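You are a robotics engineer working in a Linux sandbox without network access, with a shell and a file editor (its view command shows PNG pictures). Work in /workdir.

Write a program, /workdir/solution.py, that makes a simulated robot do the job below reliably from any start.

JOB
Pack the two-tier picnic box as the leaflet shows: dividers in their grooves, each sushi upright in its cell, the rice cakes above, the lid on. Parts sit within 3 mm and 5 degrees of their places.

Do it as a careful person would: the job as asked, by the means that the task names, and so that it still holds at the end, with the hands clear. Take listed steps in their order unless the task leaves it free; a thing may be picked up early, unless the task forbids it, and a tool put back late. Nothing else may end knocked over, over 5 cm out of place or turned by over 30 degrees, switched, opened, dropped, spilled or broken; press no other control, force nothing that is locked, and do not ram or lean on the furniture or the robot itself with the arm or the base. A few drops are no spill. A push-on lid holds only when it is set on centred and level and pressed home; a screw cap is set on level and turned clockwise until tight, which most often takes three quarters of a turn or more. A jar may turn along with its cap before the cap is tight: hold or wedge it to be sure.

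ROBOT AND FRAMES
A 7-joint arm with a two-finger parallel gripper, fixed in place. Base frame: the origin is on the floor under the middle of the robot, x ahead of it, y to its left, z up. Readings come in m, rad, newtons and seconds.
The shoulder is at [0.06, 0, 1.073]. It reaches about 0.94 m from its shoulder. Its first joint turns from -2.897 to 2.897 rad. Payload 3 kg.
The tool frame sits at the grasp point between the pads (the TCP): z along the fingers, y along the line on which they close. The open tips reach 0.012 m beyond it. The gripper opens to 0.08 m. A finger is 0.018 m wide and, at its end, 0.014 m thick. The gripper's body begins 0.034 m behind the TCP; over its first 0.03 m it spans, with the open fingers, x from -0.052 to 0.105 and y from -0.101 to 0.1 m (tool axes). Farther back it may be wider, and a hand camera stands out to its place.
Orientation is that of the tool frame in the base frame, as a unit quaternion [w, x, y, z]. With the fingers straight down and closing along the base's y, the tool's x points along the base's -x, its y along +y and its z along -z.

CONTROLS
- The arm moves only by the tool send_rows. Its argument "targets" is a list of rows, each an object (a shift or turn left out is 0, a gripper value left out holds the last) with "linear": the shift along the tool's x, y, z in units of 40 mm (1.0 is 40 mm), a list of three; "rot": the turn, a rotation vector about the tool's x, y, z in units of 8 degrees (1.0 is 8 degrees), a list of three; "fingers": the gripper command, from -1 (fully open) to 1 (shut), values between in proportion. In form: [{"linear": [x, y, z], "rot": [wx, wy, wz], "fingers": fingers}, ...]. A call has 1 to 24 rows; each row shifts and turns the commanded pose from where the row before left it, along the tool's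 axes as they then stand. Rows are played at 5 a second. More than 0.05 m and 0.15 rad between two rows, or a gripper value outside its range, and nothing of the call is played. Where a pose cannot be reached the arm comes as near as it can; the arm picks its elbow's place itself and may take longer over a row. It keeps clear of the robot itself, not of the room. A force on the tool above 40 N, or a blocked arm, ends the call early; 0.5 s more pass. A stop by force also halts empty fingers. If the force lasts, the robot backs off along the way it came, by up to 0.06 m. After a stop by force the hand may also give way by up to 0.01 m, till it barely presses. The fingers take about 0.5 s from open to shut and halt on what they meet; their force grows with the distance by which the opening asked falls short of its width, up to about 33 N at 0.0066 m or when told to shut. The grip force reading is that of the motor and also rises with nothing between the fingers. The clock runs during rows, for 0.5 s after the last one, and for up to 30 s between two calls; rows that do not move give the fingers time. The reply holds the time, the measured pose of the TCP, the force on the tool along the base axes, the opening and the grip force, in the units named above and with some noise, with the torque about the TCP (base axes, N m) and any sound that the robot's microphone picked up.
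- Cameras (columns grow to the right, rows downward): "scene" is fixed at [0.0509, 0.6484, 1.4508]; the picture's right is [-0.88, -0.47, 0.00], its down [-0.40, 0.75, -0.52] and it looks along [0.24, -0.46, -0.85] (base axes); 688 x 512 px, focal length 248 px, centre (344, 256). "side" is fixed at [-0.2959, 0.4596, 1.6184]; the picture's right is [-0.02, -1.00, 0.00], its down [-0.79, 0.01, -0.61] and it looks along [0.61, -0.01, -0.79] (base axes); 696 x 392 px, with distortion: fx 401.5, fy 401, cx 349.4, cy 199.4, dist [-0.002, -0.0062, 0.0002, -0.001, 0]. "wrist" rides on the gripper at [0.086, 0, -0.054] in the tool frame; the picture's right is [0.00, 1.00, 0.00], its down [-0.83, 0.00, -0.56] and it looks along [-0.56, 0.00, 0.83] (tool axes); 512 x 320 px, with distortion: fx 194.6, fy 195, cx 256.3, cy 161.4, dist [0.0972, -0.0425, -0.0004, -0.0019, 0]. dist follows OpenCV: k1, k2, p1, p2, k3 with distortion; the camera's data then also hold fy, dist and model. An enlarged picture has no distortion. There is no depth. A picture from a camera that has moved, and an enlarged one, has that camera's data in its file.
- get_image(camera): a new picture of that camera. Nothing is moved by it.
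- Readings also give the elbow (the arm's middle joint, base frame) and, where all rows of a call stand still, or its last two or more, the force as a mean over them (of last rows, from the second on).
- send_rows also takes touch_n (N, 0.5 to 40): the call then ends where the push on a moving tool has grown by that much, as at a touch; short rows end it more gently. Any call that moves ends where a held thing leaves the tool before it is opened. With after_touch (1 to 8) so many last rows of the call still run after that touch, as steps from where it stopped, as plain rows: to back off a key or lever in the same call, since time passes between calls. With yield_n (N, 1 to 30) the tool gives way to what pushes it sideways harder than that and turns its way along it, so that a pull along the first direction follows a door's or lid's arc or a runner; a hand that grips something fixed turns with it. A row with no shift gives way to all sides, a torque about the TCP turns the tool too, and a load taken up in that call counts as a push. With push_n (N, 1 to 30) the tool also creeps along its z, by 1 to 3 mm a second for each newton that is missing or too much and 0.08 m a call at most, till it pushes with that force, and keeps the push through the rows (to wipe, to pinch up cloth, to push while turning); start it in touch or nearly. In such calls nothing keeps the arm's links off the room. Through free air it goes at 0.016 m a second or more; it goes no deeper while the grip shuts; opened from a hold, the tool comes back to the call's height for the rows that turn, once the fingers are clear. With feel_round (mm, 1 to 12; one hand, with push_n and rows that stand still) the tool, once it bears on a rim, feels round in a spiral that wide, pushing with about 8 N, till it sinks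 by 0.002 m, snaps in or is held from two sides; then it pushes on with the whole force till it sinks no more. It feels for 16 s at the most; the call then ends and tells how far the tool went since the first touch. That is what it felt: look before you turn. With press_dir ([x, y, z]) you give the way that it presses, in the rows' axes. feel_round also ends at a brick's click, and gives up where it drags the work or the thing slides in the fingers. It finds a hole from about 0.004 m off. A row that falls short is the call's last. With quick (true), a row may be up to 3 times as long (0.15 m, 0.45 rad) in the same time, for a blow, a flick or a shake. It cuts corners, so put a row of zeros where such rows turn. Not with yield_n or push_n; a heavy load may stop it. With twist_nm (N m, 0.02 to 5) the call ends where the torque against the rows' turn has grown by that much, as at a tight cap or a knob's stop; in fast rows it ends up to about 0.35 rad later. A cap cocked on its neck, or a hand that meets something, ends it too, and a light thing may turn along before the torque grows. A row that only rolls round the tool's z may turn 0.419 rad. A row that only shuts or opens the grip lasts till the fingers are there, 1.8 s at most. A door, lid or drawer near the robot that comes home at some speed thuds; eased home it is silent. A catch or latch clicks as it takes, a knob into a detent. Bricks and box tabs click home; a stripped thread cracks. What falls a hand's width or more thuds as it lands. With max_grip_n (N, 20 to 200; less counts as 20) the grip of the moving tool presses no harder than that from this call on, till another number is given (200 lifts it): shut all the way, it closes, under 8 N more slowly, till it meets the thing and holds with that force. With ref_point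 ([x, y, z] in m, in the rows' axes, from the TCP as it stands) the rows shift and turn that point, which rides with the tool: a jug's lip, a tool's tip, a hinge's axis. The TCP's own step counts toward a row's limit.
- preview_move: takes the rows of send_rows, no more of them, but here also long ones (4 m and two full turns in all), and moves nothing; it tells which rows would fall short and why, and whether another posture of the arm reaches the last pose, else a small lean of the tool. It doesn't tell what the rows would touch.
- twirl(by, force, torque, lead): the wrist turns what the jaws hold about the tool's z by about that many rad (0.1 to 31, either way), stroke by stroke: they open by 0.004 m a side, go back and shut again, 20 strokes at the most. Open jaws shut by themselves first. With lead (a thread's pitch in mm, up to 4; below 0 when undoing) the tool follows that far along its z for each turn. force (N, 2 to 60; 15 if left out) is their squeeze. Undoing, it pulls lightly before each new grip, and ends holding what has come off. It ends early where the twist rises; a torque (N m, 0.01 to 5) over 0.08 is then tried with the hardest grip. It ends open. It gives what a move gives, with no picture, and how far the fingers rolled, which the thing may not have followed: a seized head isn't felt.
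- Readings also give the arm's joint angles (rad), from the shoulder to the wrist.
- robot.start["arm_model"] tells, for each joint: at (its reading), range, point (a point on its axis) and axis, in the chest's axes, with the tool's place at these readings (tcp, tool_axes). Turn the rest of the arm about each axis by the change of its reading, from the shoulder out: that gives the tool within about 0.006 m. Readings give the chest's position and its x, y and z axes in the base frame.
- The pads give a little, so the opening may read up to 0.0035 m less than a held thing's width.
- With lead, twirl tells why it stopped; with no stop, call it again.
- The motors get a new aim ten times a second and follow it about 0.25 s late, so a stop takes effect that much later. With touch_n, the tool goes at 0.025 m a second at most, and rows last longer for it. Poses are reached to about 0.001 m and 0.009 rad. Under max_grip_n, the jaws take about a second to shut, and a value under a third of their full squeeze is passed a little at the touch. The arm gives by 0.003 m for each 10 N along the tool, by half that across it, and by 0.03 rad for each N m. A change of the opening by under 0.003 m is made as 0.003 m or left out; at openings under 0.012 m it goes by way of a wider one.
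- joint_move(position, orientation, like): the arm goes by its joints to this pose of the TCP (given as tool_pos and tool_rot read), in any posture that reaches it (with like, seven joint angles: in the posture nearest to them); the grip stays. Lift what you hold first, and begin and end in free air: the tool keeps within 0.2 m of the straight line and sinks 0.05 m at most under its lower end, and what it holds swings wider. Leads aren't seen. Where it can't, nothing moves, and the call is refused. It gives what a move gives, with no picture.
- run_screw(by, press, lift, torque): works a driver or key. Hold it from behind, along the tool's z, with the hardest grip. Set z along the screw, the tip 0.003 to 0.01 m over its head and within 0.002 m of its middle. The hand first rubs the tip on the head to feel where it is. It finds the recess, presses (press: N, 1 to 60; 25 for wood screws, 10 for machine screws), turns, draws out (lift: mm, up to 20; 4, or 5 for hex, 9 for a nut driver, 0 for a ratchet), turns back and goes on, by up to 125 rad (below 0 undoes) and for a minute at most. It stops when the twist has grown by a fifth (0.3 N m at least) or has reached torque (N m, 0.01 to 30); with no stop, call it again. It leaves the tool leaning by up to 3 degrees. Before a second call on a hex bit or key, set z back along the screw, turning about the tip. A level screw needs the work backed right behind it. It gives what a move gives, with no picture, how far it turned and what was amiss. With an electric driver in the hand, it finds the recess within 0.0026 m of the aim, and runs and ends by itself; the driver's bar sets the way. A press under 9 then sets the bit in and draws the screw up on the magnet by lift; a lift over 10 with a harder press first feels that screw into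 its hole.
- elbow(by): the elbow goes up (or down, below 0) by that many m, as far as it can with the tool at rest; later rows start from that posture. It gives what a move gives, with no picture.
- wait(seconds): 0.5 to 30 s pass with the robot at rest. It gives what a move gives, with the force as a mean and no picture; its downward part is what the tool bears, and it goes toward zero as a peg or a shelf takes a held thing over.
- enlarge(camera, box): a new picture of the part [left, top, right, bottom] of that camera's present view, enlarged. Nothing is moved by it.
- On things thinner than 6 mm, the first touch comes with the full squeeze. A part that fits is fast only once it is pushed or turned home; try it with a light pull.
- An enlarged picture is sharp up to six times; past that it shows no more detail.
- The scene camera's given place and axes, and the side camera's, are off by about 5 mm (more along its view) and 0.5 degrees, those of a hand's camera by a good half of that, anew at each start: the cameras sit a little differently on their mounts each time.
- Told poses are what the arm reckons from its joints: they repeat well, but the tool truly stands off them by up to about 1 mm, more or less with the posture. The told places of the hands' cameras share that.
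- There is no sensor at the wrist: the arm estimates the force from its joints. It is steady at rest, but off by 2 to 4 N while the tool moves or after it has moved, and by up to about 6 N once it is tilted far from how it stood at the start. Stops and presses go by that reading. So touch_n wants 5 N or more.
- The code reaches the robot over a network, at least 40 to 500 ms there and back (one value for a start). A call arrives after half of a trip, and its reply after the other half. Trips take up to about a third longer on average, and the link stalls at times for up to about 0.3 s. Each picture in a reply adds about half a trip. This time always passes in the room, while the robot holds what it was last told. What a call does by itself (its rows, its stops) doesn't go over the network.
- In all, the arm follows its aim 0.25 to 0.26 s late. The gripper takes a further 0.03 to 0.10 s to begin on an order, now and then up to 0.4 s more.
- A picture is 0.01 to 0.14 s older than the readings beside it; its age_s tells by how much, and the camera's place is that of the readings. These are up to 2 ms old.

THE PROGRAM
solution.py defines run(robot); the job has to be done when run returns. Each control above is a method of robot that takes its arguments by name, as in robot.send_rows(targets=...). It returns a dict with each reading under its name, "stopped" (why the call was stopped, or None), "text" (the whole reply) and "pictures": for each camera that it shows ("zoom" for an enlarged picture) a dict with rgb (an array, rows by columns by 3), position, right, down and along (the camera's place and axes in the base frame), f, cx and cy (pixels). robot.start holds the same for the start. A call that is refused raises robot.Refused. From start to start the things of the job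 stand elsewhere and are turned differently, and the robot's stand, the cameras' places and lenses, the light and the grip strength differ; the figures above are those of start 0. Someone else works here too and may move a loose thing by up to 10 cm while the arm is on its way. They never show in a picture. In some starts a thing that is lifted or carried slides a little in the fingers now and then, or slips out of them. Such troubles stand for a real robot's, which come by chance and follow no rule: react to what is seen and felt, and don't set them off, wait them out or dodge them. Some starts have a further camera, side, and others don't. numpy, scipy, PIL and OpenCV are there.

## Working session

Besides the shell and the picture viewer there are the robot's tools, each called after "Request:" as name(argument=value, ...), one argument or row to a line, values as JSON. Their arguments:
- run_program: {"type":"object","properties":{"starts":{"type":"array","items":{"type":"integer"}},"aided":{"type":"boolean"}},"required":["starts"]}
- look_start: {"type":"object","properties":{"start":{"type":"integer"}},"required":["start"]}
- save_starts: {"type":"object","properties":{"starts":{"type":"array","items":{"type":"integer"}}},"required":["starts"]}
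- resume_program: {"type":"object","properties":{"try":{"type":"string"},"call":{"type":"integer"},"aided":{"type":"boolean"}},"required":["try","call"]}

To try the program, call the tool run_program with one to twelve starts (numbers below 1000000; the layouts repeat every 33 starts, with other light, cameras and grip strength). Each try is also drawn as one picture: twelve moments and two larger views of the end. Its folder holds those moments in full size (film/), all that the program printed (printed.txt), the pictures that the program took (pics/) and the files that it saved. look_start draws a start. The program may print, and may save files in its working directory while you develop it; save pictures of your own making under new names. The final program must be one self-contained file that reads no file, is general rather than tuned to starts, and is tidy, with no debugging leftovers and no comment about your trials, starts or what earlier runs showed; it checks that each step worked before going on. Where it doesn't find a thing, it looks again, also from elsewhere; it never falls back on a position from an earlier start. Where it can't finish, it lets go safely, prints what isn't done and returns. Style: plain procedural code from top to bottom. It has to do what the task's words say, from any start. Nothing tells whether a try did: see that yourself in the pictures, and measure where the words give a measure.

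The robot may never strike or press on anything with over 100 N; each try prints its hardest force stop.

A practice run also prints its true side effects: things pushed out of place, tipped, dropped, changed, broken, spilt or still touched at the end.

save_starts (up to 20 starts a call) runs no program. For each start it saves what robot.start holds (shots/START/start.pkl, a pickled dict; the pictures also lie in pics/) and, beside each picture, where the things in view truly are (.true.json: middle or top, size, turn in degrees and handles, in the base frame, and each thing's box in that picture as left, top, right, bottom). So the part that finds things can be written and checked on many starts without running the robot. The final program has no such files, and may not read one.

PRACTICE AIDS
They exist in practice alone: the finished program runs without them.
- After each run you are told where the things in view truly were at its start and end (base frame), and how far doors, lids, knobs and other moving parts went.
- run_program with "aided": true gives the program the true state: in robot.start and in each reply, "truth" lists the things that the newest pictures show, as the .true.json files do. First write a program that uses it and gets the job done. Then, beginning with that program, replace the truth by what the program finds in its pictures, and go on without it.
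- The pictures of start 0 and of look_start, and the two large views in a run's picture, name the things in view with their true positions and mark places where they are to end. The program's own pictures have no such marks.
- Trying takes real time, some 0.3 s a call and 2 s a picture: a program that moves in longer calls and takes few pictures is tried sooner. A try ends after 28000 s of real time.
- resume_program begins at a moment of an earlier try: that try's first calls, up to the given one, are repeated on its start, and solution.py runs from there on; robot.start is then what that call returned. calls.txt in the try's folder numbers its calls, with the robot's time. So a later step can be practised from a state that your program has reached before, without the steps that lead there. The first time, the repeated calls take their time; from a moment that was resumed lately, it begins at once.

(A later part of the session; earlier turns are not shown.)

```bash
cd /workdir; sed -n 431,846p dev/p7.py
```

```text
    def crowding(shift):
        gaps = np.linalg.norm(points[:, None] - (body[::7] + shift)[:, :2], axis=2).min(1, initial=1)
        return np.sum(np.exp(-gaps / (10 * MM))) + 20 * length(middle + shift - now.shoulder)

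    ways = circle(1.0, 0.0, count=12)[0] @ spin(bearing(thing.place[:3, 0])).T
    depth, tops = 3.6 * MM, [np.r_[middle[:2], body[:, 2].max()]]
    if thing.kind not in FOOD:
        depth, tops = 0, [middle + (3 * UP + along * ways[0] + aside * ways[3]) * MM
                          for aside, along in product((0, 6, -6), (0, 35, -35, 70, -70))]
    thing.astray = True
    for shift, top in product(sorted(distance * ways, key=crowding)[:4], tops):
        if drag_pose(thing, top - depth * UP, shift) is not None:
            return drag(thing, top, shift, depth)
    raise Trouble(f'the fingers do not get at the {thing.kind} piece')


STROKE = [(-7, -6), (-7, 4), (0, 4), (5, 4.5), (9, 5), (13, 6), (17, 7.5), (21, 9)]


def roll_over(thing):
    """Stroke the top of a toppled piece with the shut fingers, so that it rolls toward upright."""
    way = -unit(thing.place[:3, 2] * [1, 1, 0])
    top = np.r_[centre(thing)[:2], apply(thing.place, SURFACES[thing.kind])[:, 2].max()]
    points, best = around(obstacles(thing), top), (np.inf, None)
    for heading, lean in product(np.arange(0, 360, 30) * DEG, np.arange(-24, 25, 6) * DEG):
        rotation = hand(bearing(way) + heading, lean)
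        tip = rotation @ [9 * MM * np.sign(lean), 0, 12 * MM]
        path = [pose(top + (ahead * way - depth * UP) * MM - tip, rotation) for ahead, depth in STROKE]
        free = [tool for tool in path if clearance(tool, 0, points) > MM and strain(tool) < np.inf]
        cost = strain(path[0]) + 8 * abs(lean) + 2 * abs(np.sin(heading)) - len(free)
        if len(free) > 2 and cost < best[0]:
            best = cost, free
    if best[1] is None:
        return nudge(thing, 8 * MM)
    path = best[1]
    travel(within_reach(raised(path[0], 0.025)), 0)
    follow(line(now.tool, raised(path[0], 6 * MM), 0.01))
    settle(raised(path[0], 6 * MM))
    follow([tool for a, b in zip([now.tool, *path], path) for tool in line(a, b, 0.003)] + path[-1:], touch_n=14)
    rise(0.025)


def restage(thing, pictures):
    """Move a piece of food to where it is easier to take, and stand it up."""
    place, grip = easiest_grip(thing, GRIPS[thing.kind], thing.place @ likenesses(thing.kind))
    if grip is None and thing.kind in DOME_COLOURS and tilt(thing.place) > 20 * DEG:
        return roll_over(thing)
    if grip is None:
        place, grip = easiest_grip(thing, odd_food_grips(thing), thing.place[None])
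    if grip is None:
        return nudge(thing, 8 * MM if over_box(centre(thing)) else 20 * MM)
    pick(thing, place, grip, pictures)
    put_away()


# ---------------------------------------------------------------- standing a fallen divider up

def lid_halves(lid):
    """The lid's frame at the top of its plate, for the two sides of its handle."""
    return raised(lid.place, LID_TOP) @ likenesses('lid')


def handle_in_reach(lid):
    """Whether the upright hand can work on both sides of the lid's handle."""
    tools = [[half @ pose([0, 25 * MM, 0], hand(heading)) for heading in (0, np.pi)] for half in lid_halves(lid)]
    return np.isfinite(strain(np.array(tools))).any(1).all()


def fetch_lid(lid):
    """Rest the lid on the box for the time being, where its handle is within reach."""
    tier = max(set(things(*TIERS)) & set(stack(things('lower')[0])), key=lambda tier: tier.place[2, 3])
    examine(tier)
    carry(lid, Target(tier, raised(np.eye(4), TIER_PITCH)), examine(lid))


def tip_over_handle(lid):
    """Rest the flat divider on the corner of the lid's handle and let go: it tips, and leans on the handle."""
    thing = now.held
    rest = pose([0, HANDLE_HALF[1] - 9.5 * MM + DIVIDER_HEIGHT, HANDLE_TOP - LID_TOP + DIVIDER_THICKNESS / 2],
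                turn([np.pi / 2, 0, 0]))
    tools = np.array([half @ rest @ twin @ now.grip for half, twin in product(lid_halves(lid), likenesses(thing.kind))])
    index = best_tool(tools, 0, FULL_OPENING, around(obstacles(lid), centre(lid)), 0.02, 2 * MM)[1]
    if index is None or not (handle_in_reach(lid) or lid.host):
        raise Trouble('the handle of the lid is out of reach')
    travel(raised(tools[index], 0.03))
    check_grip()
    follow(line(now.tool, raised(tools[index], -9 * MM), 0.002), touch_n=6)
    follow([raised(now.tool, 0.8 * MM)])
    let_go()


def push_upright(thing, lid):
    """Push the foot of a leaning divider up to the lid's handle, and take it by its upper edge."""
    half = max(lid_halves(lid), key=lambda half: apply(inverse(half), centre(thing))[1])
    along = apply(inverse(half), centre(thing))[0]
    rotations = [hand(heading, lean * DEG) for heading, lean in product((0, np.pi), (0, 6, -6, 12, -12))]
    tools = np.array([half @ pose([along, -21 * MM, 1.3 * MM - lowest(pose([0, 0, 0], rotation), hand_boxes(0)[:1])], rotation)
                      for rotation in rotations])
    points = around(obstacles(lid, thing), centre(lid))
    index = best_tool(tools, 0, 0.06, np.vstack([points, points - 28 * MM * half[:3, 1]]), 0.02, 2 * MM)[1]
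    if index is None:
        raise Trouble('the handle of the lid is out of reach')

    def at(aside, height):
        return pose(tools[index][:3, 3] + (aside * half[:3, 1] + height * UP) * MM, tools[index][:3, :3])

    travel(at(26, 35), 0.06)
    follow(line(now.tool, at(26, -4), 0.003), touch_n=6)
    level = (now.tool - at(26, 0))[2, 3] / MM + 1.3
    for aside, height, step in ((26, 0, 2), (0, 0, 3), (4, 0, 2), (4, 18.5, 6), (28.5, 18.5, 8)):
        follow(line(now.tool, at(aside, level + height), step * MM))
    thing.place = facing(half @ pose([along, 7.5 * MM, 0], np.eye(3)), thing.place[:3, 1])
    hold(thing, Grip(0, inverse(thing.place) @ now.tool, 0.06, 0, 12 * MM))


def right_divider(thing):
    """Take the next step toward standing a fallen divider on its rack."""
    lid = things('lid')[0]
    local = apply(inverse(lid.place), centre(thing))
    if tilt(thing.place) < 50 * DEG and np.all(np.abs(local - [0, 0, 21 * MM]) < np.array([25, 22, 7]) * MM):
        examine(lid)
        push_upright(thing, lid)
        return put_away()
    roll = np.arctan2(thing.place[2, 1], thing.place[2, 2])
    if abs(abs(roll) - np.pi / 2) < 15 * DEG:
        thing.place = turned_about_middle(thing.kind, thing.place, [np.sign(roll) * np.pi / 2 - roll, 0, 0])
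    place, grip = easiest_grip(thing, odd_divider_grips(), thing.place[None])
    if grip is None:
        return nudge(thing, 35 * MM)
    by_edges = abs(grip.tool[2, 1]) > 0.9
    if by_edges or grip.tool[2, 2] > 0:
        if not (handle_in_reach(lid) or lid.host or over_box(centre(thing))):
            return fetch_lid(lid)
        examine(lid)
    tool = place @ grip.tool
    travel(backed(tool, 0.04), grip.wide)
    if by_edges:
        follow(line(now.tool, backed(tool, 0.012), 0.01))
        settle(backed(tool, 0.012))
        if follow(line(now.tool, backed(tool, -7 * MM), 0.002), touch_n=6):
            follow([raised(now.tool, 1.2 * MM)])
    else:
        reach_in(thing, tool)
    hold(thing, grip)
    if by_edges:
        tip_over_handle(lid)
    elif grip.tool[2, 2] < 0:
        put_away()
    else:
        lay_flat(lid)


def lay_flat(lid):
    """Set the held divider down aslant on the lid, so that it falls flat."""
    slant = pose([0, 45 * MM, 2 * MM], turn([-14 * DEG, 0, 0])) @ pose([0, 0, DIVIDER_HEIGHT], turn([np.pi, 0, 0]))
    tools = np.array([half @ slant @ twin @ now.grip for half, twin in product(lid_halves(lid), likenesses(now.held.kind))])
    index = best_tool(tools, 0, 0.04, around(obstacles(), centre(lid)), 0.01, 2 * MM)[1]
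    if index is None:
        raise Trouble('the lid is out of reach')
    travel(raised(tools[index], 0.03))
    follow(line(now.tool, tools[index], 0.004), touch_n=8)
    now.release = 0.03
    let_go()


# ---------------------------------------------------------------- the job

DIVIDER_TOP = 25.2 * MM
GROOVE_DOUBT = 4.5 * MM     # a divider that has missed its grooves is farther off than this
PATIENCE = 40

# The leaflet's steps: what goes in which tier, where (mm; x to the right, y to the back) and how turned.
STEPS = [
    ('long', 'lower', 0, 26, 8, 0), ('long', 'lower', 0, -26, 8, 0),
    ('short', 'lower', -30, 0, 8, 90), ('short', 'lower', 30, 0, 8, 90),
    ('tuna', 'lower', -60, -52, 8, 0), ('tuna', 'lower', 60, 52, 8, 0),
    ('salmon', 'lower', -60, 52, 8, 0), ('salmon', 'lower', 60, -52, 8, 0),
    ('plum', 'lower', 0, 0, 8, 0),
    ('cucumber', 'lower', -60, 0, 8, 0), ('cucumber', 'lower', 60, 0, 8, 0),
    ('egg', 'lower', 0, 52, 8, 0), ('egg', 'lower', 0, -52, 8, 0),
    ('upper', 'lower', 0, 0, 47, 0),
    ('plain', 'upper', 0, 0, 8, 90),
    ('pink', 'upper', -45, 37, 8, 0), ('pink', 'upper', -45, -37, 8, 0),
    ('green', 'upper', 45, 37, 8, 0), ('green', 'upper', 45, -37, 8, 0),
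    ('lid', 'upper', 0, 0, 47, 0),
]


def step_target(step):
    kind, tier, x, y, z, angle = step
    level = DIVIDER_TOP if kind in FOOD and tier == 'lower' else 0.0
    return Target(things(tier)[0], pose(np.array([x, y, z]) * MM, spin(angle * DEG)), level)


def open_steps():
    return [step for step in STEPS if step not in now.packed or not now.packed[step].checked]


def choose(kind):
    """The loose thing of this kind that is nearest to the robot."""
    if not loose(kind) and kind in DIVIDER_LENGTH:
        find_dividers()
    look_round(lambda: loose(kind))
    if not loose(kind):
        if kind not in DIVIDER_LENGTH:
            now.things.append(Thing(kind, pose(now.outline.mean(0), np.eye(3)), astray=True))
        raise Trouble(f'no {kind} piece is to be seen')
    return min(loose(kind), key=lambda thing: length(centre(thing) - now.shoulder))


def grooves_in_reach(place, but=()):
    """Whether the dividers that are left could be set into the lower tier if it stood so."""
    tier, known = things('lower')[0], now.things
    old, now.things = tier.place, [thing for thing in known if thing not in but]
    relocate(tier, place)
    reached = all(plan(loose(step[0])[0], step_target(step))[0] < 3.5 for step in STEPS[:4]
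                  if step not in now.packed and loose(step[0]))
    now.things = known
    relocate(tier, old)
    return reached


def nearer_places(tier):
    """Places at which the lower tier's grooves are in reach, the easiest first, as (cost, pose, food in the way)."""
    toward, box, options = unit((now.shoulder - centre(tier)) * [1, 1, 0]), extent('lower')[None], []
    fixed = around(obstacles(*stack(tier), *things(*FOOD)), centre(tier), 0.25, 0.25)
    ways = np.r_[-60:61:20, 90:271:45] * DEG
    for shift, way, angle in product(np.arange(0, 100, 7.5) * MM, ways, range(-25, 26, 5)):
        place = pose(tier.place[:3, 3] + shift * spin(way) @ toward, spin(angle * DEG) @ tier.place[:3, :3])
        food = [thing for thing in loose(*FOOD) if box_distance(box, apply(inverse(place), [centre(thing)])) < 28 * MM]
        cost = abs(shift - 0.03) / 0.045 + 0.3 * abs(wrap(way)) + abs(angle) / 60 + len(food) + 5 * (shift > 0.046)
        options.append((cost, place, food))
    for cost, place, food in sorted(options, key=lambda option: option[0]):
        if box_distance(box, apply(inverse(place), fixed)) > 9 * MM and all(
                grooves_in_reach(pose(place[:3, 3] - spare * toward, place[:3, :3]), food) for spare in (6 * MM, 0)):
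            ring = apply(place, ring_points(TIER_HALF + 5 * MM, 8 * MM, 4 * MM))
            for thing in food:
                ring = ring[np.linalg.norm(ring - centre(thing), axis=1) > 0.03]
            yield cost + 60 * max(0, colour_at('wood', ring).mean() - 0.02), place, food


def bring_near(tier):
    """Shift the lower tier a little if its grooves are out of reach, clearing food out of the way."""
    options = [] if grooves_in_reach(tier.place) else list(islice(nearer_places(tier), 50))
    if not options:
        return
    _, place, food = min(options, key=lambda option: option[0])
    for thing in food:
        restage(thing, examine(thing))
        if thing.astray:
            raise Trouble(f'the {thing.kind} piece is in the way')
    pictures = examine(tier)
    carry(tier, Target(None, raised(place, (tier.place - place)[2, 3])), pictures)
    examine(tier)


def inspect(thing, target):
    """Measure a thing that has been set in its place. Returns whether it shows as it should."""
    host, pictures = target.host, []
    headings = across(thing, (-30, 0, 30)) if thing.kind in DIVIDER_LENGTH else None
    for _ in range(1 if thing.kind in FOOD else 2):
        travel(viewpoint(centre(thing), 0.17 if thing.kind in FOOD else 0.25, 15 * DEG,
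                         headings, pictures, [thing]), FULL_OPENING)
        pictures.append(look(host))
    if thing.kind not in (*TIERS, 'lid') and not refit(host, pictures):
        return False
    start, edges, spread = thing.place, model(thing.kind), [3 * MM] * 3 + [2 * DEG] * 3
    if thing.kind in FOOD:
        pictures, start = [look(thing, 14 * MM)], pose(start[:3, 3], np.eye(3))
        edges, spread = packed_model(thing.kind), [10 * MM, 10 * MM, 0, 0, 0, 0]
    thing.place, share = fit(pictures, edges, start, spread, np.r_[10 * MM, FINE])
    if thing.kind in DOME_COLOURS and share > 0.5:
        return tilt(fit(pictures, edges, thing.place, [10 * MM, 10 * MM, 0, 25 * DEG, 25 * DEG, 0], FINE)[0]) < 11 * DEG
    return share > 0.5


def adjust(thing, target):
    """Check a thing in its place, and slide or press it home if it is a little off."""
    for attempt in range(5 if thing.kind in FOOD else 3):
        if not inspect(thing, target):
            break
        goal, box = target_place(target), corners(*extent(thing.kind))
        shift = (goal - thing.place)[:3, 3] * [1, 1, 0]
        proud = np.max((apply(thing.place, box) - apply(goal, box))[:, 2])
        top = extent(thing.kind)[1] * UP
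        if thing.kind in FOOD:
            thing.checked = length(shift) < (1.7 * MM if attempt < 3 else 2.6 * MM)
        else:
            thing.checked = max(length(shift), proud) < ((2.1 + 0.4 * attempt) * MM if thing.kind in BOX else GROOVE_DOUBT)
        if thing.checked:
            thing.place = thing.place if thing.kind in FOOD else goal
            return
        if thing.kind in TIERS:
            axis = np.argmax(np.abs(shift @ thing.place[:3, :2]))
            top[axis] = TIER_RED_HALF[axis] * np.sign((now.shoulder - centre(thing)) @ thing.place[:3, axis])
        gain, depth = (1.2, 3.6 + 0.2 * attempt) if thing.kind in FOOD else (thing.kind in BOX, 3)
        drag(thing, apply(thing.place, top), gain * shift, depth * MM)
        thing.place = goal
    now.packed = {step: other for step, other in now.packed.items() if other is not thing}
    thing.host, thing.astray = None, True
    raise Trouble(f'the {thing.kind} piece does not sit right')


def landed(thing):
    """Count a fallen thing as packed if it has come to lie in or, for food, near its place."""
    due, box, seen = open_steps()[0], corners(*extent(thing.kind)), thing.place
    for step in STEPS:
        if step[:2] == (thing.kind, due[1]) and step not in now.packed:
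            target = step_target(step)
            goal = target_place(target)
            if thing.kind in FOOD:
                near = length(centre(thing) - apply(goal, FOOD_MIDDLE)) < 20 * MM
                if near:
                    thing.place = pose([*centre(thing)[:2], goal[2, 3]], np.eye(3))
                    near = tilt(seen) < (75 if thing.kind in DOME_COLOURS else 15) * DEG and inspect(thing, target)
                    thing.place = thing.place if near else seen
            else:
                near = np.abs(apply(facing(seen, goal[:3, 1]), box) - apply(goal, box)).max() < (
                    2 * MM if thing.kind in BOX else GROOVE_DOUBT)
                if near:
                    relocate(thing, goal)
            if near:
                thing.host, thing.astray, thing.checked = target.host, False, thing.kind not in FOOD
                now.packed[step] = thing
                return True
    return False


def recover(thing):
    """Find a thing that has gone astray, and take the next step toward having it stand as usual."""
    last, pictures = centre(thing), seek(thing)
    placed, close = landed(thing), min(length((point - centre(things('lower')[0]))[:2]) for point in (last, centre(thing))) < 0.17
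    if close and (thing.kind in FOOD or not placed):
        for (kind, tier, *_), other in now.packed.items():
            other.checked &= kind not in FOOD or tier == 'lower' and things('upper')[0].host is not None
    if placed:
        return
    if thing.kind in DIVIDER_LENGTH:
        right_divider(thing)
    elif thing.kind in FOOD and (over_box(centre(thing)) or tilt(thing.place) > 35 * DEG):
        restage(thing, pictures)
    elif thing.kind in FOOD:
        thing.astray = False
    elif thing.host is not None or tilt(thing.place) < 2 * DEG and thing.place[2, 3] < now.table + 12 * MM:
        level = pose(thing.place[:3, 3], spin(bearing(thing.place[:3, 0])))
        relocate(thing, fit(pictures, model(thing.kind), level, LEVEL, FINE)[0])
        thing.astray = False
    else:
        carry(thing, Target(None, thing.home), pictures)


def pack(step):
    """Do one step of the leaflet, or check it anew."""
    target = step_target(step)
    if step not in now.packed:
        if step[0] in ('long', 'short'):
            bring_near(target.host)
        if step[0] == 'lid':
            examine(target.host)
        thing = choose(step[0])
        pictures = examine(thing)
        bearable = 11 if thing.home is None else 1000
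        if thing.kind in FOOD and (tilt(thing.place) > 35 * DEG or plan(thing, target)[0] > bearable):
            return restage(thing, pictures)
        carry(thing, target, pictures)
        now.packed[step] = thing
    adjust(now.packed[step], target)


def advance():
    """Do what is due: free the hand, see to what has gone astray, or go on with the leaflet."""
    strays = [thing for thing in now.things if thing.astray]
    if now.outline is None:
        survey()
    elif now.held is not None:
        put_away()
    elif strays:
        recover(max(strays, key=lambda thing: centre(thing)[2]))
    elif STEPS[-1] not in now.packed and any(lid.host for lid in things('lid')):
        lid = things('lid')[0]
        carry(lid, Target(None, lid.home), examine(lid))
    else:
        pack(open_steps()[0])


def give_up():
    """Lower what is still held till it touches down, and let go."""
    if now.held is not None:
        follow(line(now.tool, raised(now.tool, now.table - now.tool[2, 3]), 0.005), touch_n=8)
        let_go()


def work():
    """Advance, whatever goes wrong on the way, for as long as headway is made."""
    tries = most = 0
    while open_steps():
        try:
            advance()
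        except (Trouble, now.robot.Refused) as trouble:
            print(f'Trying again: {trouble}.')
            tries += 1
        done = len(STEPS) - len(open_steps())
        tries, most = (0, done) if done > most else (tries + 1, most)
        if tries > PATIENCE:
            raise Stuck('no headway is made')


def run(robot):
    now.packed, now.outline, now.held = {}, None, None
    try:
        begin(robot)
        work()
    except Stuck as reason:
        print(f'Stopped: {reason}. Not done: {", ".join(step[0] for step in open_steps())}.')
        give_up()
    rise(0.08)
```

```bash
cd /workdir; cat dev/p2.py; sed -n 1,110p dev/p3.py
```

```text
# ---------------------------------------------------------------- pictures

# Ranges of hue (degrees, with the width of their soft ends), saturation and brightness; the table is
# a neutral grey of brightness 1.
COLOURS = {
    'red': ((-4, 13, 5), (0.5, 2), (0.1, 9)),
    'tuna': ((-28, 13, 6), (0.42, 2), (0.1, 9)),
    'crimson': ((-30, 3, 6), (0.42, 2), (0.1, 9)),
    'salmon': ((12, 28, 6), (0.48, 2), (0.25, 9)),
    'egg': ((38.5, 62, 7), (0.57, 2), (0.25, 9)),
    'gold': ((39, 62, 6), (0.34, 2), (0.12, 9)),
    'wood': ((22, 62, 5), (0.22, 2), (0.15, 9)),
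    'board': ((28, 45, 5), (0.22, 0.57), (0.15, 9)),
    'pink': ((-112, -1, 8), (0.13, 0.56), (0.25, 9)),
    'green': ((66, 140, 12), (0.2, 2), (0.2, 9)),
    'plum': ((-80, -20, 10), (0.24, 2), (0.15, 1.2)),
    'white': ((-200, 400, 1), (-1, 0.22), (0.5, 9)),
    'rice': ((-200, 400, 1), (-1, 0.3), (0.4, 9)),
    'wrap': ((-200, 400, 1), (-1, 0.6), (-1, 0.5)),
    'black': ((-200, 400, 1), (-1, 0.6), (-1, 0.33)),
}


def balance(raws):
    """Gains that turn the pale table in these pictures into a grey of brightness 1."""
    colours = np.vstack([raw['rgb'][::3, ::3].reshape(-1, 3) for raw in raws]).astype(float)
    most, least = colours.max(1), colours.min(1)
    pale = colours[(most > 60) & (most < 245) & (most - least < 0.36 * most)]
    if len(pale) < 100:
        return np.full(3, 1 / 130)
    return 1 / (np.median(pale / pale.mean(1, keepdims=True), 0) * np.median(pale.mean(1)))


def told_pose(raw):
    axes = np.column_stack([raw['right'], raw['down'], raw['along']])
    return pose(raw['position'], Rotation.from_matrix(axes).as_matrix())


def develop(raw, gains, on_hand):
    rgb = cv2.GaussianBlur((raw['rgb'] * gains).astype(np.float32), (0, 0), 0.7)
    picture = SimpleNamespace(
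        rgb=rgb, hsv=cv2.cvtColor(rgb, cv2.COLOR_RGB2HSV), on_hand=on_hand,
        told=now.tool @ now.mount if on_hand else told_pose(raw),
        focal=np.array([raw['f'], raw.get('fy', raw['f'])]), centre=np.array([raw['cx'], raw['cy']]) - 0.5,
        dist=np.array(raw.get('dist', np.zeros(5)), float), size=np.array(rgb.shape[1::-1]),
        tool=now.tool, opening=now.opening, open_view=np.ones(rgb.shape[:2], np.uint8), maps={})
    if on_hand:
        mask_fingers(picture, now.tool)
    return picture


def mask_fingers(picture, tool):
    for side, (low, high) in product((1, -1), hand_boxes(now.opening)[:4]):
        cover(picture, apply(tool, corners(low, high) * [1, side, 1]), picture.open_view, 0)


def corners(low, high):
    return np.array([[x, y, z] for x in (low[0], high[0]) for y in (low[1], high[1]) for z in (low[2], high[2])])


def camera(picture):
    return picture.told @ now.correction if picture.on_hand else picture.told


def project(picture, points, eye=None):
    """Pixel places and depths of points."""
    local = apply(inverse(camera(picture) if eye is None else eye), points)
    depth = np.maximum(local[..., 2], 1e-3)
    x, y = local[..., 0] / depth, local[..., 1] / depth
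    k1, k2, p1, p2, k3 = picture.dist
    r2 = np.minimum(x * x + y * y, 2.6)
    gain = 1 + r2 * (k1 + r2 * (k2 + r2 * k3))
    if p1 or p2:
        x, y = np.clip(x, -3, 3), np.clip(y, -3, 3)
    flat = np.stack([x * gain + 2 * p1 * x * y + p2 * (r2 + 2 * x * x),
                     y * gain + 2 * p2 * x * y + p1 * (r2 + 2 * y * y)], -1)
    return flat * picture.focal + picture.centre, depth


def rays(picture, spots):
    flat = (np.asarray(spots, float).reshape(-1, 1, 2) - picture.centre) / picture.focal
    flat = cv2.undistortPoints(flat, np.eye(3), picture.dist).reshape(-1, 2)
    return unit(np.c_[flat, np.ones(len(flat))] @ camera(picture)[:3, :3].T)


def onto_level(picture, spots, height):
    """Where the rays through these pixels meet a level plane."""
    origin, ways = camera(picture)[:3, 3], rays(picture, spots)
    return origin + ways * (height - origin[2]) / np.minimum(ways[:, 2:], -0.05)


def cover(picture, points, mask, value):
    """Paint the convex outline of some points into a mask."""
    spots = np.clip(project(picture, points)[0], -4000, 4000)
    cv2.fillConvexPoly(mask, cv2.convexHull(np.round(spots).astype(np.int32)), value)


def sample(image, spots):
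    return map_coordinates(image, [spots[..., 1], spots[..., 0]], order=1)


def in_view(picture, points):
    return sample(picture.open_view, project(picture, points)[0]) > 0


def likeness(picture, colour):
    """A map, from 0 to 1, of how well each pixel matches a colour."""
    if colour not in picture.maps:
        if colour == 'redness':
            value = 1.5 * (picture.rgb[..., 0] - picture.rgb[..., 1])
        elif colour == 'yellowness':
            value = 3 * (picture.rgb[..., 1] - picture.rgb[..., 2])
        elif colour == 'blueness':
            value = 5 * (picture.rgb[..., 2] - picture.rgb[..., 1]) / (picture.rgb[..., 0] + 0.15)
        elif colour == 'paleness':
            value = np.log((picture.rgb[..., 1] + picture.rgb[..., 2] + 0.04) / (picture.rgb[..., 0] + 0.1))
        elif colour == 'darkness':
            value = -0.8 * np.log(picture.hsv[..., 2] + 0.2)
        else:
            hue, saturation, brightness = COLOURS[colour]
            value = 1.0
            for channel, (low, high, soft) in (((picture.hsv[..., 0] + 120) % 360 - 120, hue),
                                               (picture.hsv[..., 1], (*saturation, 0.14)),
                                               (picture.hsv[..., 2], (*brightness, 0.12))):
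                value = value * np.clip(np.minimum(channel - low, high - channel) / soft + 0.5, 0, 1)
        picture.maps[colour] = value.astype(np.float32)
    return picture.maps[colour]


def blobs(picture, mask, least=12):
    """Outlines of the patches of a mask, each with whether it is wholly in view."""
    clear = cv2.erode(picture.open_view, np.ones((3, 3), np.uint8), borderValue=0)
    found = cv2.findContours(mask.astype(np.uint8) & picture.open_view, cv2.RETR_EXTERNAL, cv2.CHAIN_APPROX_NONE)[0]
    return [(c[:, 0], clear[c[:, 0, 1], c[:, 0, 0]].all()) for c in found if cv2.contourArea(c) >= least]


def take(points=None):
    """A wrist picture; with points, enlarged to show just them."""
    box = None
    if points is not None:
        spots = project(now.lens, points, now.tool @ now.mount @ now.correction)[0]
        low, high = np.maximum(spots.min(0), 0), np.minimum(spots.max(0), now.lens.size)
        half = now.lens.size * max(np.max((high - low) / now.lens.size), 1 / 6) / 2
        if np.all(high > low) and half[0] < 0.43 * now.lens.size[0]:
            middle = np.clip((low + high) / 2, half, now.lens.size - half)
            box = np.r_[middle - half, middle + half].astype(int).tolist()
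    reply = now.robot.enlarge(camera='wrist', box=box) if box else now.robot.get_image(camera='wrist')
    return develop(reply['pictures']['zoom' if box else 'wrist'], now.gains, True)


# ---------------------------------------------------------------- fitting models to edges

def edge(start, end, colour, spacing=4 * MM):
    """A straight model edge; seen from the camera, the colour lies to its left."""
    start, end = np.asarray(start, float), np.asarray(end, float)
    count = max(2, round(length(end - start) / spacing))
    shares = (np.arange(count)[:, None] + 0.5) / count
    return start + shares * (end - start), np.tile(unit(end - start), (count, 1)), colour


def circle(radius, height, colour=None, count=40):
    angles = np.arange(count) * 2 * np.pi / count
    c, s = np.cos(angles), np.sin(angles)
    return np.c_[radius * c, radius * s, np.full(count, height)], np.c_[-s, c, 0 * c], colour


def rectangle(half, height, colour, spacing=4 * MM):
    ring = [[half[0] * x, half[1] * y, height] for x, y in ((1, -1), (1, 1), (-1, 1), (-1, -1))]
    return [edge(ring[i - 1], ring[i], colour, spacing) for i in range(4)]


def silhouette(body, eye, colour, spacing=2 * MM):
    """The outline of a convex body, given by points, as seen from the eye."""
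    view = turn(shortest_turn(body.mean(0) - eye, UP))
    local = (body - eye) @ view.T
    flat = (local[:, :2] / np.maximum(local[:, 2:], 1e-3)).astype(np.float32)
    ring = body[cv2.convexHull(flat, clockwise=True, returnPoints=False)[:, 0]]
    ring = np.vstack([ring, ring[:1]])
    walked = np.r_[0, np.cumsum(np.linalg.norm(np.diff(ring, axis=0), axis=1))]
    stops = np.arange(spacing / 2, walked[-1], spacing)
    behind, points, ahead = (np.column_stack([np.interp(stops + step, walked, axis) for axis in ring.T])
                             for step in (-0.2 * MM, 0, 0.2 * MM))
    return points, unit(ahead - behind), colour


def part(edges, chosen):
    return edges[0][chosen], edges[1][chosen], edges[2]


def trace(picture, points, tangents, colour, reach):
    """Search across model edges for where a colour begins.

    Returns the places found, the unit normals, which of them count, and which could be seen at all."""
    spots, depth = project(picture, points)
    along = unit(project(picture, points + 0.2 * MM * tangents)[0] - spots)
    inward = along[:, ::-1] * [1, -1]
    width = np.clip(reach * picture.focal[0] / np.median(depth), 2, 70)
    steps = np.arange(-np.ceil(width) - 3, np.ceil(width) + 3.1, 0.5)
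    grid = (spots[:, None, None] + steps[None, :, None, None] * inward[:, None, None]
            + np.array([-1.5, 0, 1.5])[None, None, :, None] * along[:, None, None])
    profile = sample(likeness(picture, colour), grid).mean(2)
    shown = minimum_filter1d(sample(picture.open_view, grid[:, :, 1]), 11, axis=1) > 0
    rise = (gaussian_filter1d(profile, 2.0, axis=1, order=1) * shown)[:, 4:-4]
    before, peak, after, steps = rise[:, :-2], rise[:, 1:-1], rise[:, 2:], steps[5:-5]
    merit = peak * (peak >= np.maximum(before, after)) * (1 - 0.4 * (steps / width) ** 2)
    best = np.arange(len(points)), merit.argmax(1)
    offset = steps + 0.25 * (before - after) / np.minimum(before - 2 * peak + after, -1e-9)
    good, visible = merit[best] > 0.016, shown[:, len(shown[0]) // 2]
    return spots + np.where(good, offset[best], 0)[:, None] * inward, inward, good & visible, visible


def pad_edges(picture):
    """The outline of the dark finger pads, in the base frame."""
    gap, edges = picture.opening / 2 / MM, []
    for side in (1, -1):
        left, right = sorted([side * (gap + 2), side * (gap + 8)])
        flank = [[8.45, side * (gap + 9.55), -4], [8.45, side * (gap + 9.55), 7]][::side]
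        for ends in ([[8.45, right, 9.65], [8.45, left, 9.65]], [[-8.45, left, -5.6], [-8.45, right, -5.6]], flank):
            edges.append(edge(*apply(picture.tool, np.array(ends) * MM), 'darkness', 0.25 * MM))
    return edges


def match_edges(picture, edges, place, reach):
    """Trace a model's edges. Returns the matches, and how many points could be seen at all."""
    matches, possible = [], 0
    for colour in {colour for points, _, colour in edges if len(points)}:
        points, tangents = (np.vstack([e[i] for e in edges if e[2] == colour]) for i in (0, 1))
        found, inward, good, visible = trace(picture, apply(place, points), tangents @ place[:3, :3].T, colour, reach)
        matches.append((picture, points[good], found[good], inward[good]))
        possible += visible.sum()
    return matches, possible


def fit(pictures, model, start, spread, reaches, pads=()):
    """Move a model from a starting pose till its edges lie on those in the pictures.

    model(eye) lists the edges as seen from a place in the model's own frame; spread says how far each
    of the pose's six numbers may stray. With pictures of the finger pads, the camera's seat on the hand
    is fitted too. Returns the pose and the share of the edges that match."""
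    spread = np.maximum(np.r_[spread, [4 * MM] * 3 + [0.6 * DEG] * 3 if pads else []], 1e-7)
    change, correction, share = np.zeros(len(spread)), now.correction, 0.0

    def errors(change):
        place, parts = nudged(start, change), []
        for picture, points, found, inward in matches:
            eye = picture.told @ nudged(correction, change[6:]) if pads else None
            fixed = any(picture is other for other in pads)
            spots, depth = project(picture, points if fixed else apply(place, points), eye)
            parts.append(np.sum((spots - found) * inward, 1) * depth / picture.focal[0])
        return np.concatenate(parts)

    for reach in reaches:
        place = nudged(start, change)
        traced = [match_edges(picture, model(apply(inverse(place), camera(picture)[:3, 3])), place, reach)
                  for picture in pictures]
        traced += [match_edges(picture, pad_edges(picture), np.eye(4), min(reach, 5 * MM)) for picture in pads]
        matches = [match for found, _ in traced for match in found]
        if sum(len(match[1]) for match in matches) < 8:
            return place, 0.0
        for _ in range(3):
            error = errors(change)
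            slopes = np.column_stack([(errors(change + 1e-5 * step) - error) / 1e-5 for step in np.eye(len(change))])
            weights = 1 / (1 + (error / max(reach / 4, 0.3 * MM)) ** 2) / MM ** 2
            change = change - np.linalg.solve(slopes.T @ (weights[:, None] * slopes) + np.diag(spread ** -2),
                                              slopes.T @ (weights * error) + change / spread ** 2)
        if pads:
            now.correction = nudged(correction, change[6:])
        share = np.sum(np.abs(errors(change)) < max(reaches[-1] / 2, 0.7 * MM)) / sum(count for _, count in traced)
    return nudged(start, change), share


# ---------------------------------------------------------------- the tiers

TIER_HALF, TIER_INNER_HALF = np.array([95, 83]) * MM, np.array([90, 78]) * MM
TIER_RED_HALF = np.array([90.7, 78.95]) * MM
TIER_HEIGHT, TIER_RED_TOP, TIER_FLOOR, TIER_PITCH = 50 * MM, 49.5 * MM, 8 * MM, 47 * MM
RIB_TOP, LONG_GROOVE, SHORT_GROOVE = 32 * MM, 26 * MM, 30 * MM
LEVEL = np.array([30 * MM, 30 * MM, 30 * MM, 0, 0, 20 * DEG])


def tier_edges(eye):
    return rectangle(TIER_RED_HALF, TIER_RED_TOP, 'redness')


def spot_tiers(picture):
    """Rough poses of open tiers: red level rectangles, their distance told by their size."""
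    origin, places = camera(picture)[:3, 3], []
    mask = cv2.morphologyEx((likeness(picture, 'red') > 0.5).astype(np.uint8), cv2.MORPH_OPEN, np.ones((3, 3)))
    for outline, whole in blobs(picture, mask, 300):
        flat = (onto_level(picture, outline, origin[2] - 1) - origin)[:, :2].astype(np.float32)
        middle, sides, angle = cv2.minAreaRect(flat)
        scale = np.sqrt(4 * TIER_RED_HALF.prod() / (sides[0] * sides[1]))
        filled = cv2.contourArea(flat) / (sides[0] * sides[1])
        if filled > 0.85 and 1.04 < max(sides) / min(sides) < 1.28 and scale < 1.1:
            foot = origin + scale * np.r_[middle, -1] - TIER_RED_TOP * UP
            place = pose(foot, spin(angle * DEG + (sides[1] > sides[0]) * np.pi / 2))
            place, share = fit([picture], tier_edges, place, LEVEL, np.array([8, 4, 2]) * MM * max(1, scale / 0.3))
            if share > 0.7:
                places.append(place)
    return places


def grooves(picture, place):
    """Above zero where the walls of a tier show the lower tier's grooves rather than the upper's."""
    eye, contrasts = apply(inverse(place), camera(picture)[:3, 3]), {True: [], False: []}
    for axis, side in ((0, 1), (0, -1), (1, 1), (1, -1)):
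        if side * eye[axis] < TIER_INNER_HALF[axis] - 0.04:
            for along in np.array([-1, 0, 1]) * (LONG_GROOVE, SHORT_GROOVE)[axis]:
                points = np.full((25, 3), 24 * MM)
                points[:, axis] = side * (TIER_INNER_HALF[axis] - MM)
                points[:, 1 - axis] = along + np.linspace(-9, 9, 25) * MM
                points = apply(place, points)
                if in_view(picture, points).all():
                    shade = np.log(sample(picture.rgb[..., 0], project(picture, points)[0]) + 0.05)
                    contrasts[bool(along)].append(np.ptp(shade - gaussian_filter1d(shade, 6)))
    return np.mean(contrasts[True] or [0]) - np.mean(contrasts[False] or [0])


# ---------------------------------------------------------------- the lid, the dividers and the leaflet

LID_TOP, HANDLE_TOP = 10 * MM, 28 * MM
HANDLE_HALF = np.array([30, 7]) * MM
DIVIDER_LENGTH = {'long': 179 * MM, 'short': 155 * MM, 'plain': 155 * MM}
DIVIDER_HEIGHT, DIVIDER_THICKNESS, RACK_FLOOR = 23.6 * MM, 3.5 * MM, 4 * MM
LEAFLET_SIZE = np.array([420, 297]) * MM


def slab(half, low, high):
    return corners([*-np.asarray(half), low], [*half, high])


def bevelled(half, low, high, cut):
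    return np.vstack([slab(half, low, high - cut), slab(half - cut, low, high)])


def lid_edges(eye):
    return [silhouette(bevelled(TIER_HALF - 0.5 * MM, 4.7 * MM, LID_TOP, 2.2 * MM), eye, 'darkness', 4 * MM),
            silhouette(bevelled(HANDLE_HALF, 10.7 * MM, HANDLE_TOP, 1.5 * MM), eye, 'redness', 1.5 * MM)]


def spot_lids(picture, foot):
    """Poses of lids that stand at this height: a red handle on a dark plate."""
    places = []
    for outline, whole in blobs(picture, likeness(picture, 'red') > 0.5, 25):
        flat = onto_level(picture, outline, foot + 21 * MM)[:, :2].astype(np.float32)
        middle, sides, angle = cv2.minAreaRect(flat)
        if whole and 45 * MM < max(sides) < 90 * MM and 8 * MM < min(sides) < 45 * MM:
            start = pose([*middle, foot], spin(angle * DEG + (sides[1] > sides[0]) * np.pi / 2))
            if sample(likeness(picture, 'black'), project(picture, apply(start, circle(0.05, LID_TOP)[0]))[0]).mean() > 0.4:
                tries = [fit([picture], lid_edges, nudged(start, [0, 0, 0, 0, 0, twist * DEG]), LEVEL * [1, 1, 0, 1, 1, 1],
                             np.array([14, 8, 4, 2]) * MM) for twist in (0, -12, 12)]
                place, share = max(tries, key=lambda result: result[1])
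                if share > 0.6:
                    places.append(place)
    return places


def divider_body(kind):
    half, cut = DIVIDER_LENGTH[kind] / 2, 2 * MM
    return np.vstack([slab([half, DIVIDER_THICKNESS / 2], cut, DIVIDER_HEIGHT - cut),
                      slab([half - cut, DIVIDER_THICKNESS / 2], 0, DIVIDER_HEIGHT)])


def divider_model(kind):
    return lambda eye: [silhouette(divider_body(kind), eye, 'yellowness', 1.2 * MM)]


def spot_rack(picture):
    """The middle and direction of the largest group of golden strips, with its area; or None."""
    step, height = 2 * MM, now.table + 22 * MM
    grid = np.mgrid[-0.45:0.45:step, -0.45:0.45:step].transpose(1, 2, 0) + picture.tool[:2, 3]
    spots = project(picture, np.dstack([grid, np.full(grid.shape[:2], height)]))[0]
    gold = sample(likeness(picture, 'gold') * (picture.hsv[..., 1] > 0.48) * picture.open_view, spots)
    groups = cv2.morphologyEx((gold > 0.5).astype(np.uint8), cv2.MORPH_CLOSE, np.ones((11, 11)))
    best = None
    for outline in cv2.findContours(groups, cv2.RETR_EXTERNAL, cv2.CHAIN_APPROX_NONE)[0]:
        inside = cv2.drawContours(np.zeros_like(groups), [outline], 0, 1, -1) > 0
        area, sides = inside.sum() * step ** 2, np.array(cv2.minAreaRect(outline)[1]) * step
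        if area > 0.002 and 0.13 < sides.max() < 0.28:
```

```bash
cd /workdir; cat dev/off.py; cat dev/dbg.py; ls runs | tail -30; ls tmp/*.py | tail -20
```

```text
# offline loader: from off import *
import glob as _g, pickle, sys, time
exec(compile(''.join(open(f).read() for f in sorted(_g.glob('/workdir/dev/p[0-9]*.py'))),'sol','exec'))
from common import load_start, load_pic
np.set_printoptions(precision=4,suppress=True,linewidth=170)
now.correction=np.eye(4)
def load_cap(run):
    d=pickle.load(open(f'/workdir/runs/{run}/cap.pkl','rb')); now.correction=np.eye(4)
    now.gains=balance([d['log'][0]['pic']]); P=[]
    for l in d['log']:
        now.tool=l['tool']; now.opening=l['opening']; p=develop(l['pic'],now.gains,True); p.tag=l['tag']; P.append(p)
    return P,d['start']['truth'],d
def show(p,k=1):
    im=np.clip(p.rgb[...,::-1]*150,0,255).astype(np.uint8); im[p.open_view==0]//=2
    return cv2.resize(im,None,fx=k,fy=k,interpolation=cv2.INTER_CUBIC)
def draw(im,p,model,place,k=1,col=(255,255,0)):
    for pts,_,c in model(apply(inverse(place),camera(p)[:3,3])):
        if len(pts):
            for u in project(p,apply(place,pts))[0]:
                if abs(u).max()<3000: cv2.circle(im,tuple(np.round(((u+.5)*k-.5)*16).astype(int)),12,col,-1,cv2.LINE_AA,4)
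    return im
def sheet(ims,cols,name='/workdir/tmp/m.png'):
    H=max(i.shape[0] for i in ims); W=max(i.shape[1] for i in ims); ims=[np.pad(i,((0,H-i.shape[0]),(0,W-i.shape[1]),(0,0))) for i in ims]
    while len(ims)%cols: ims.append(ims[0]*0)
    cv2.imwrite(name,np.vstack([np.hstack(ims[i:i+cols]) for i in range(0,len(ims),cols)]))
def ps(T): return f"{np.round(T[:3,3]*1000,1)} yaw {np.degrees(bearing(T[:3,0])):.1f} tilt {np.degrees(angle_between(T[:3,2],UP)):.1f}"

def calib(P,th):
    C=[p for p in P if p.tag=='cal']; F=[p for p in P if p.tag=='fing' and p.opening>.05]
    for p in F: p.open_view[:]=1
    T=pose(np.array(th[0]['centre'])-0.025*UP,spin(th[0]['yaw']*DEG)); now.table=0.74
    return fit(C,tier_edges,T,LEVEL,np.array([8,5,3,2,1,1])*MM,F)
RUNS=[r[14:] for r in sorted(_g.glob('/workdir/runs/008*'))]

def load_recs(run):
    d=pickle.load(open(f'/workdir/runs/{run}/recs.pkl','rb')); vars(now).update(d['now'])
    files=sorted((f for f in _g.glob(f'/workdir/runs/{run}/pics/*.png') if not f.split('/')[-1].startswith('000')),key=lambda f:int(f.split('/')[-1].split('_')[0]))
    for r in d['recs']:
        for q in r['pics']: q['file']=files[q['n']-1] if q['n']<=len(files) else None
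    return d['recs']
def raw_of(f):
    import json; from PIL import Image
    raw=json.load(open(f[:-3]+'json')); raw['rgb']=np.array(Image.open(f).convert('RGB')); return raw
def pics_of(r):
    now.correction=r['correction']; now.table=r['table']; now.gains=r['gains']; P=[]
    for q in r['pics']:
        now.tool=q['tool']; now.opening=q['opening']; p=develop(q.get('raw') or raw_of(q['file']),r['gains'],True); p.n=q['n']
        p.open_view=np.unpackbits(q['view'])[:p.open_view.size].reshape(p.open_view.shape); P.append(p)
    return P
def caption(im,t): cv2.putText(im,t,(3,14),0,0.45,(0,255,255),1); return im
def err(r,place):
    k=r['kind']; c=apply(place,extent(k).mean(0)); T=[t for t in r['truth'] if k in t['name']]
    if not T: return None
    t=min(T,key=lambda t:length(c-t['centre'])); return (c-t['centre'])*1e3, t


# ======== debug hooks (not part of the final program)
import time as _time, pickle as _pickle, traceback as _tb
np.set_printoptions(precision=1, suppress=True, linewidth=200)
_LOG = open('log.txt', 'w'); _S = SimpleNamespace(t=0, call=0, pic=0, truth=[], depth=0, recs=[], raw=None)
def _log(*a):
    print(f'[{_S.t:6.1f} c{_S.call} p{_S.pic}]' + ' ' * _S.depth, *a, file=_LOG, flush=True)
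def _ps(T): return f"{np.round(T[:3,3]*1000,1)} y{np.degrees(bearing(T[:3,0])):.1f} t{np.degrees(angle_between(T[:3,2],UP)):.1f}"
_NAMES = dict(lower='lower', upper='upper', lid='lid', long='long', short='short', plain='plain', tuna='tuna', salmon='salmon', egg='egg', cucumber='cucumber', plum='plum', pink='pink', green='green')
def _err(kind, place):
    c = apply(place, extent(kind).mean(0)); T = [t for t in _S.truth if _NAMES[kind] in t['name']]
    if not T: return ''
    t = min(T, key=lambda t: length(c - t['centre']))
    if length(c - t['centre']) > 0.15: return ''
    return f"ERR{(c - t['centre']) * 1e3} tilt{t['tilt']}" + ('' if kind in FOOD else f" dyaw{wrap(bearing(place[:3,0]) / DEG - t['yaw'], 180):.1f}")
class _Proxy:
    def __init__(s, r): s._r = r
    def __getattr__(s, n):
        f = getattr(s._r, n)
        if n in ('start', 'Refused'): return f
        def g(**k):
            r = f(**k); _S.call += 1; _S.t = r.get('time_s', _S.t)
            if n in ('get_image', 'enlarge'):
                _S.pic += 1
                if 'truth' in r: _S.truth = r['truth']
            if n in ('elbow', 'joint_move'): _log('POSTURE', n, now.joints, np.array(r['joint angles']))
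            if 'out of reach' in r.get('text', ''): n != 'elbow' and _log('SHORT', r['text'].split('out of reach')[1][:130].replace('\n', ' '))
            if r.get('stopped'): _log('STOP', n, len(k.get('targets', [])), {a: b for a, b in k.items() if a != 'targets'}, r['stopped'][:110], 'F', np.array(r['ft_force']))
            for line_ in r.get('text', '').split('\n'):
                if 'sound' in line_.lower() or 'heard' in line_.lower(): _log('SOUND', line_[:120])
            return r
        return g
def _wrap(name, after=None, before=None):
    f = globals()[name]
    def g(*a, **k):
        if before: _log(name, before(*a, **k))
        _S.depth += 1; t0 = _time.process_time()
        try: r = f(*a, **k)
        except Trouble as e:
            _log(name, 'TROUBLE', e); raise
        finally: _S.depth -= 1
        if after: _log(name, '->', after(r, *a, **k), f'({_time.process_time() - t0:.1f}s)')
        return r
    globals()[name] = g
_develop = develop
def develop(raw, gains, on_hand):
    p = _develop(raw, gains, on_hand); p.n = _S.pic; return p
def _rec(tag, pics, **k):
    _S.recs.append(dict(tag=tag, t=_S.t, pics=[dict(tool=p.tool, opening=p.opening, view=np.packbits(p.open_view), n=p.n) for p in pics], correction=now.correction, gains=now.gains, table=getattr(now, 'table', 0), truth=_S.truth, **k))
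_fit = fit
def fit(pictures, model_, start, spread, reaches, pads=()):
    import sys
    r = _fit(pictures, model_, start, spread, reaches, pads); who = sys._getframe(1).f_code.co_name
    if who in _WATCH:
        L = sys._getframe(1).f_locals; th = L.get('thing') or (now.held if who == 'match_end' and spread[1] == 0 else None) or L.get('tier') or L.get('far')
        d = inverse(start) @ r[0]
        _log('fit', who, th.kind, f'share {r[1]:.2f} d{d[:3,3]*1e3} r{turn_vector(d[:3,:3])/DEG}', _err(th.kind, r[0]))
        _rec(who, pictures, kind=th.kind, start=start, place=r[0], share=r[1])
    return r
_WATCH = {'match_end', 'check_grip', 'pick', 'track', 'examine', 'calibrate', 'survey', 'inspect', 'refit', 'unmoved'}
def _ff(r, kind, pictures, middle, boxed):
    _rec('food', pictures, kind=kind, start=pose(middle, np.eye(3)), place=r[0], share=r[1], boxed=boxed, things=_things()); return f'{kind} {r[1]:.2f} {_ps(r[0])} {_err(kind, r[0])}'
_wrap('fit_food', _ff)
_wrap('survey', lambda r: f'table {now.table*1e3:.1f} leaflet {len(now.leaflet)} corr {now.correction[:3,3]*1e3} {turn_vector(now.correction[:3,:3])/DEG}\n' + '\n'.join(f'      {t.kind} {_ps(t.place)} d{length((centre(t)-now.shoulder)[:2]):.3f}' for t in now.things))
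_wrap('find_dividers', lambda r: [t.kind for t in loose(*DIVIDER_LENGTH)])
_wrap('pack', None, lambda s: f'==================== {s}')
def _gs(g):
    z = g[:3, 2]; return f'lean {np.degrees(angle_between(z, -UP)):.0f} at {g[:3,3]*1e3}'
_wrap('plan', lambda r, *a: f'{r[0]:.1f} ' + (_gs(r[2].tool) + f' worldlean {np.degrees(angle_between((r[1] @ r[2].tool)[:3,2], -UP)):.0f}' if r[2] else ''))
_wrap('pick', lambda r, *a: f'opening {now.opening*1e3:.1f} squeeze {now.squeeze:.1f}')
_wrap('restage', None, lambda *a: '')
_wrap('square_up', None, lambda *a: ''); _wrap('put_away', None, lambda *a: '')
_wrap('notches', lambda r, *a: round(r, 2))
_wrap('search', lambda r, *a: r)
def _lg():
    _S.j3 = 0
    h = [t for t in things(*TIERS) if t is not now.held]; h = min(h, key=lambda t: length((carried() - t.place)[:3, 3] - 0.02 * UP))
    return f'{now.held.kind} rel {h.kind} {_ps(inverse(h.place) @ carried())} F{now.force} open {now.opening*1e3:.1f} sq {now.squeeze:.1f}'
_wrap('let_go', None, _lg)
_wrap('inspect', lambda r, th, tg: f'{_ps(inverse(target_place(tg)) @ th.place)} share {_S.recs[-1]["share"]:.2f}'); _wrap('drag', None, lambda th, t, s, d: f'{s*1e3} {d*1e3:.1f}'); _wrap('unmoved', lambda r, *a: r); _wrap('close_softly', lambda r, *a: f'{now.opening*1e3:.1f} {now.squeeze:.1f}')
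def _things(): return [(t.kind, t.place.copy(), t.astray) for t in now.things]
def _lo(r, th, pictures, point, reach):
    _rec('locate', pictures, kind=th.kind, start=pose(point, np.eye(3)), reach=reach, place=r[0], share=r[1], things=_things()); return f'{th.kind} {r[1]:.2f} {_ps(r[0])} {_err(th.kind, r[0])}'
def _fr(r, th, pictures):
    _rec('free', pictures, kind=th.kind, start=th.place, place=r[0], share=r[1], things=_things()); return f'{th.kind} {r[1]:.2f} {_ps(r[0])} {_err(th.kind, r[0])}'
def _where(th):
    t = things('lower')[0]; c = apply(inverse(t.place), centre(th)) * 1e3
    return f'{th.kind} t{tilt(th.place) / DEG:.0f} ' + (f'tier{np.round(c).astype(int)}' if np.all(np.abs(c[:2]) < 100) else f'{"box" if over_box(centre(th)) and th.kind not in BOX else "table"} z{c[2]:.0f}')
_wrap('locate', _lo); _wrap('fit_freely', _fr); _wrap('seek', lambda r, th: _where(th)); _wrap('landed', lambda r, th: r)
_wrap('easiest_grip', lambda r, *a: f'{r[1].cost:.1f} hold {r[1].hold*1e3:.1f} {_gs(r[1].tool)} world {_gs(r[0] @ r[1].tool)}' if r[1] else None)
for _n in ('roll_over', 'tip_over_handle', 'push_upright', 'lay_flat', 'nudge', 'give_up'): _wrap(_n, None, lambda *a: '')
_wrap('overlap', None); _wrap('advance'); _wrap('drop_held', None, lambda: now.held.kind)
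_wrap('travel'); _wrap('set_down'); _wrap('examine')
_run = run
def run(robot):
    t0 = _time.time()
    try: _run(_Proxy(robot))
    except Exception: _log(_tb.format_exc()); print(_tb.format_exc()[-120:])
    _log('END real', round(_time.time() - t0), 'cpu', round(_time.process_time()))
    _pickle.dump(dict(recs=_S.recs, now={k: v for k, v in vars(now).items() if k in ('shoulder', 'table', 'mount', 'leaflet', 'rails')}), open('recs.pkl', 'wb'))
_CAP = 2600
_advance = advance
def advance():
    if _S.t > _CAP: raise Stuck('time cap')
    return _advance()
_wrap('fetch_lid', None, lambda *a: '')
048_start0
048_start14
048_start19
048_start2
049_start0
049_start14
050_start105
050_start118
050_start133
050_start134
050_start135
050_start136
050_start137
050_start139
050_start140
050_start141
050_start142
050_start99
051_start143
051_start144
051_start145
051_start146
051_start147
051_start148
051_start149
051_start150
051_start151
051_start165
051_start168
051_start171
tmp/t71.py
tmp/t72.py
tmp/t73.py
tmp/t8.py
tmp/t80.py
tmp/t81.py
tmp/t82.py
tmp/t83.py
tmp/t84.py
tmp/t85.py
tmp/t86.py
tmp/t87.py
tmp/t88.py
tmp/t89.py
tmp/t8b.py
tmp/t9.py
tmp/t90.py
tmp/tr.py
tmp/v1.py
tmp/wb.py
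```

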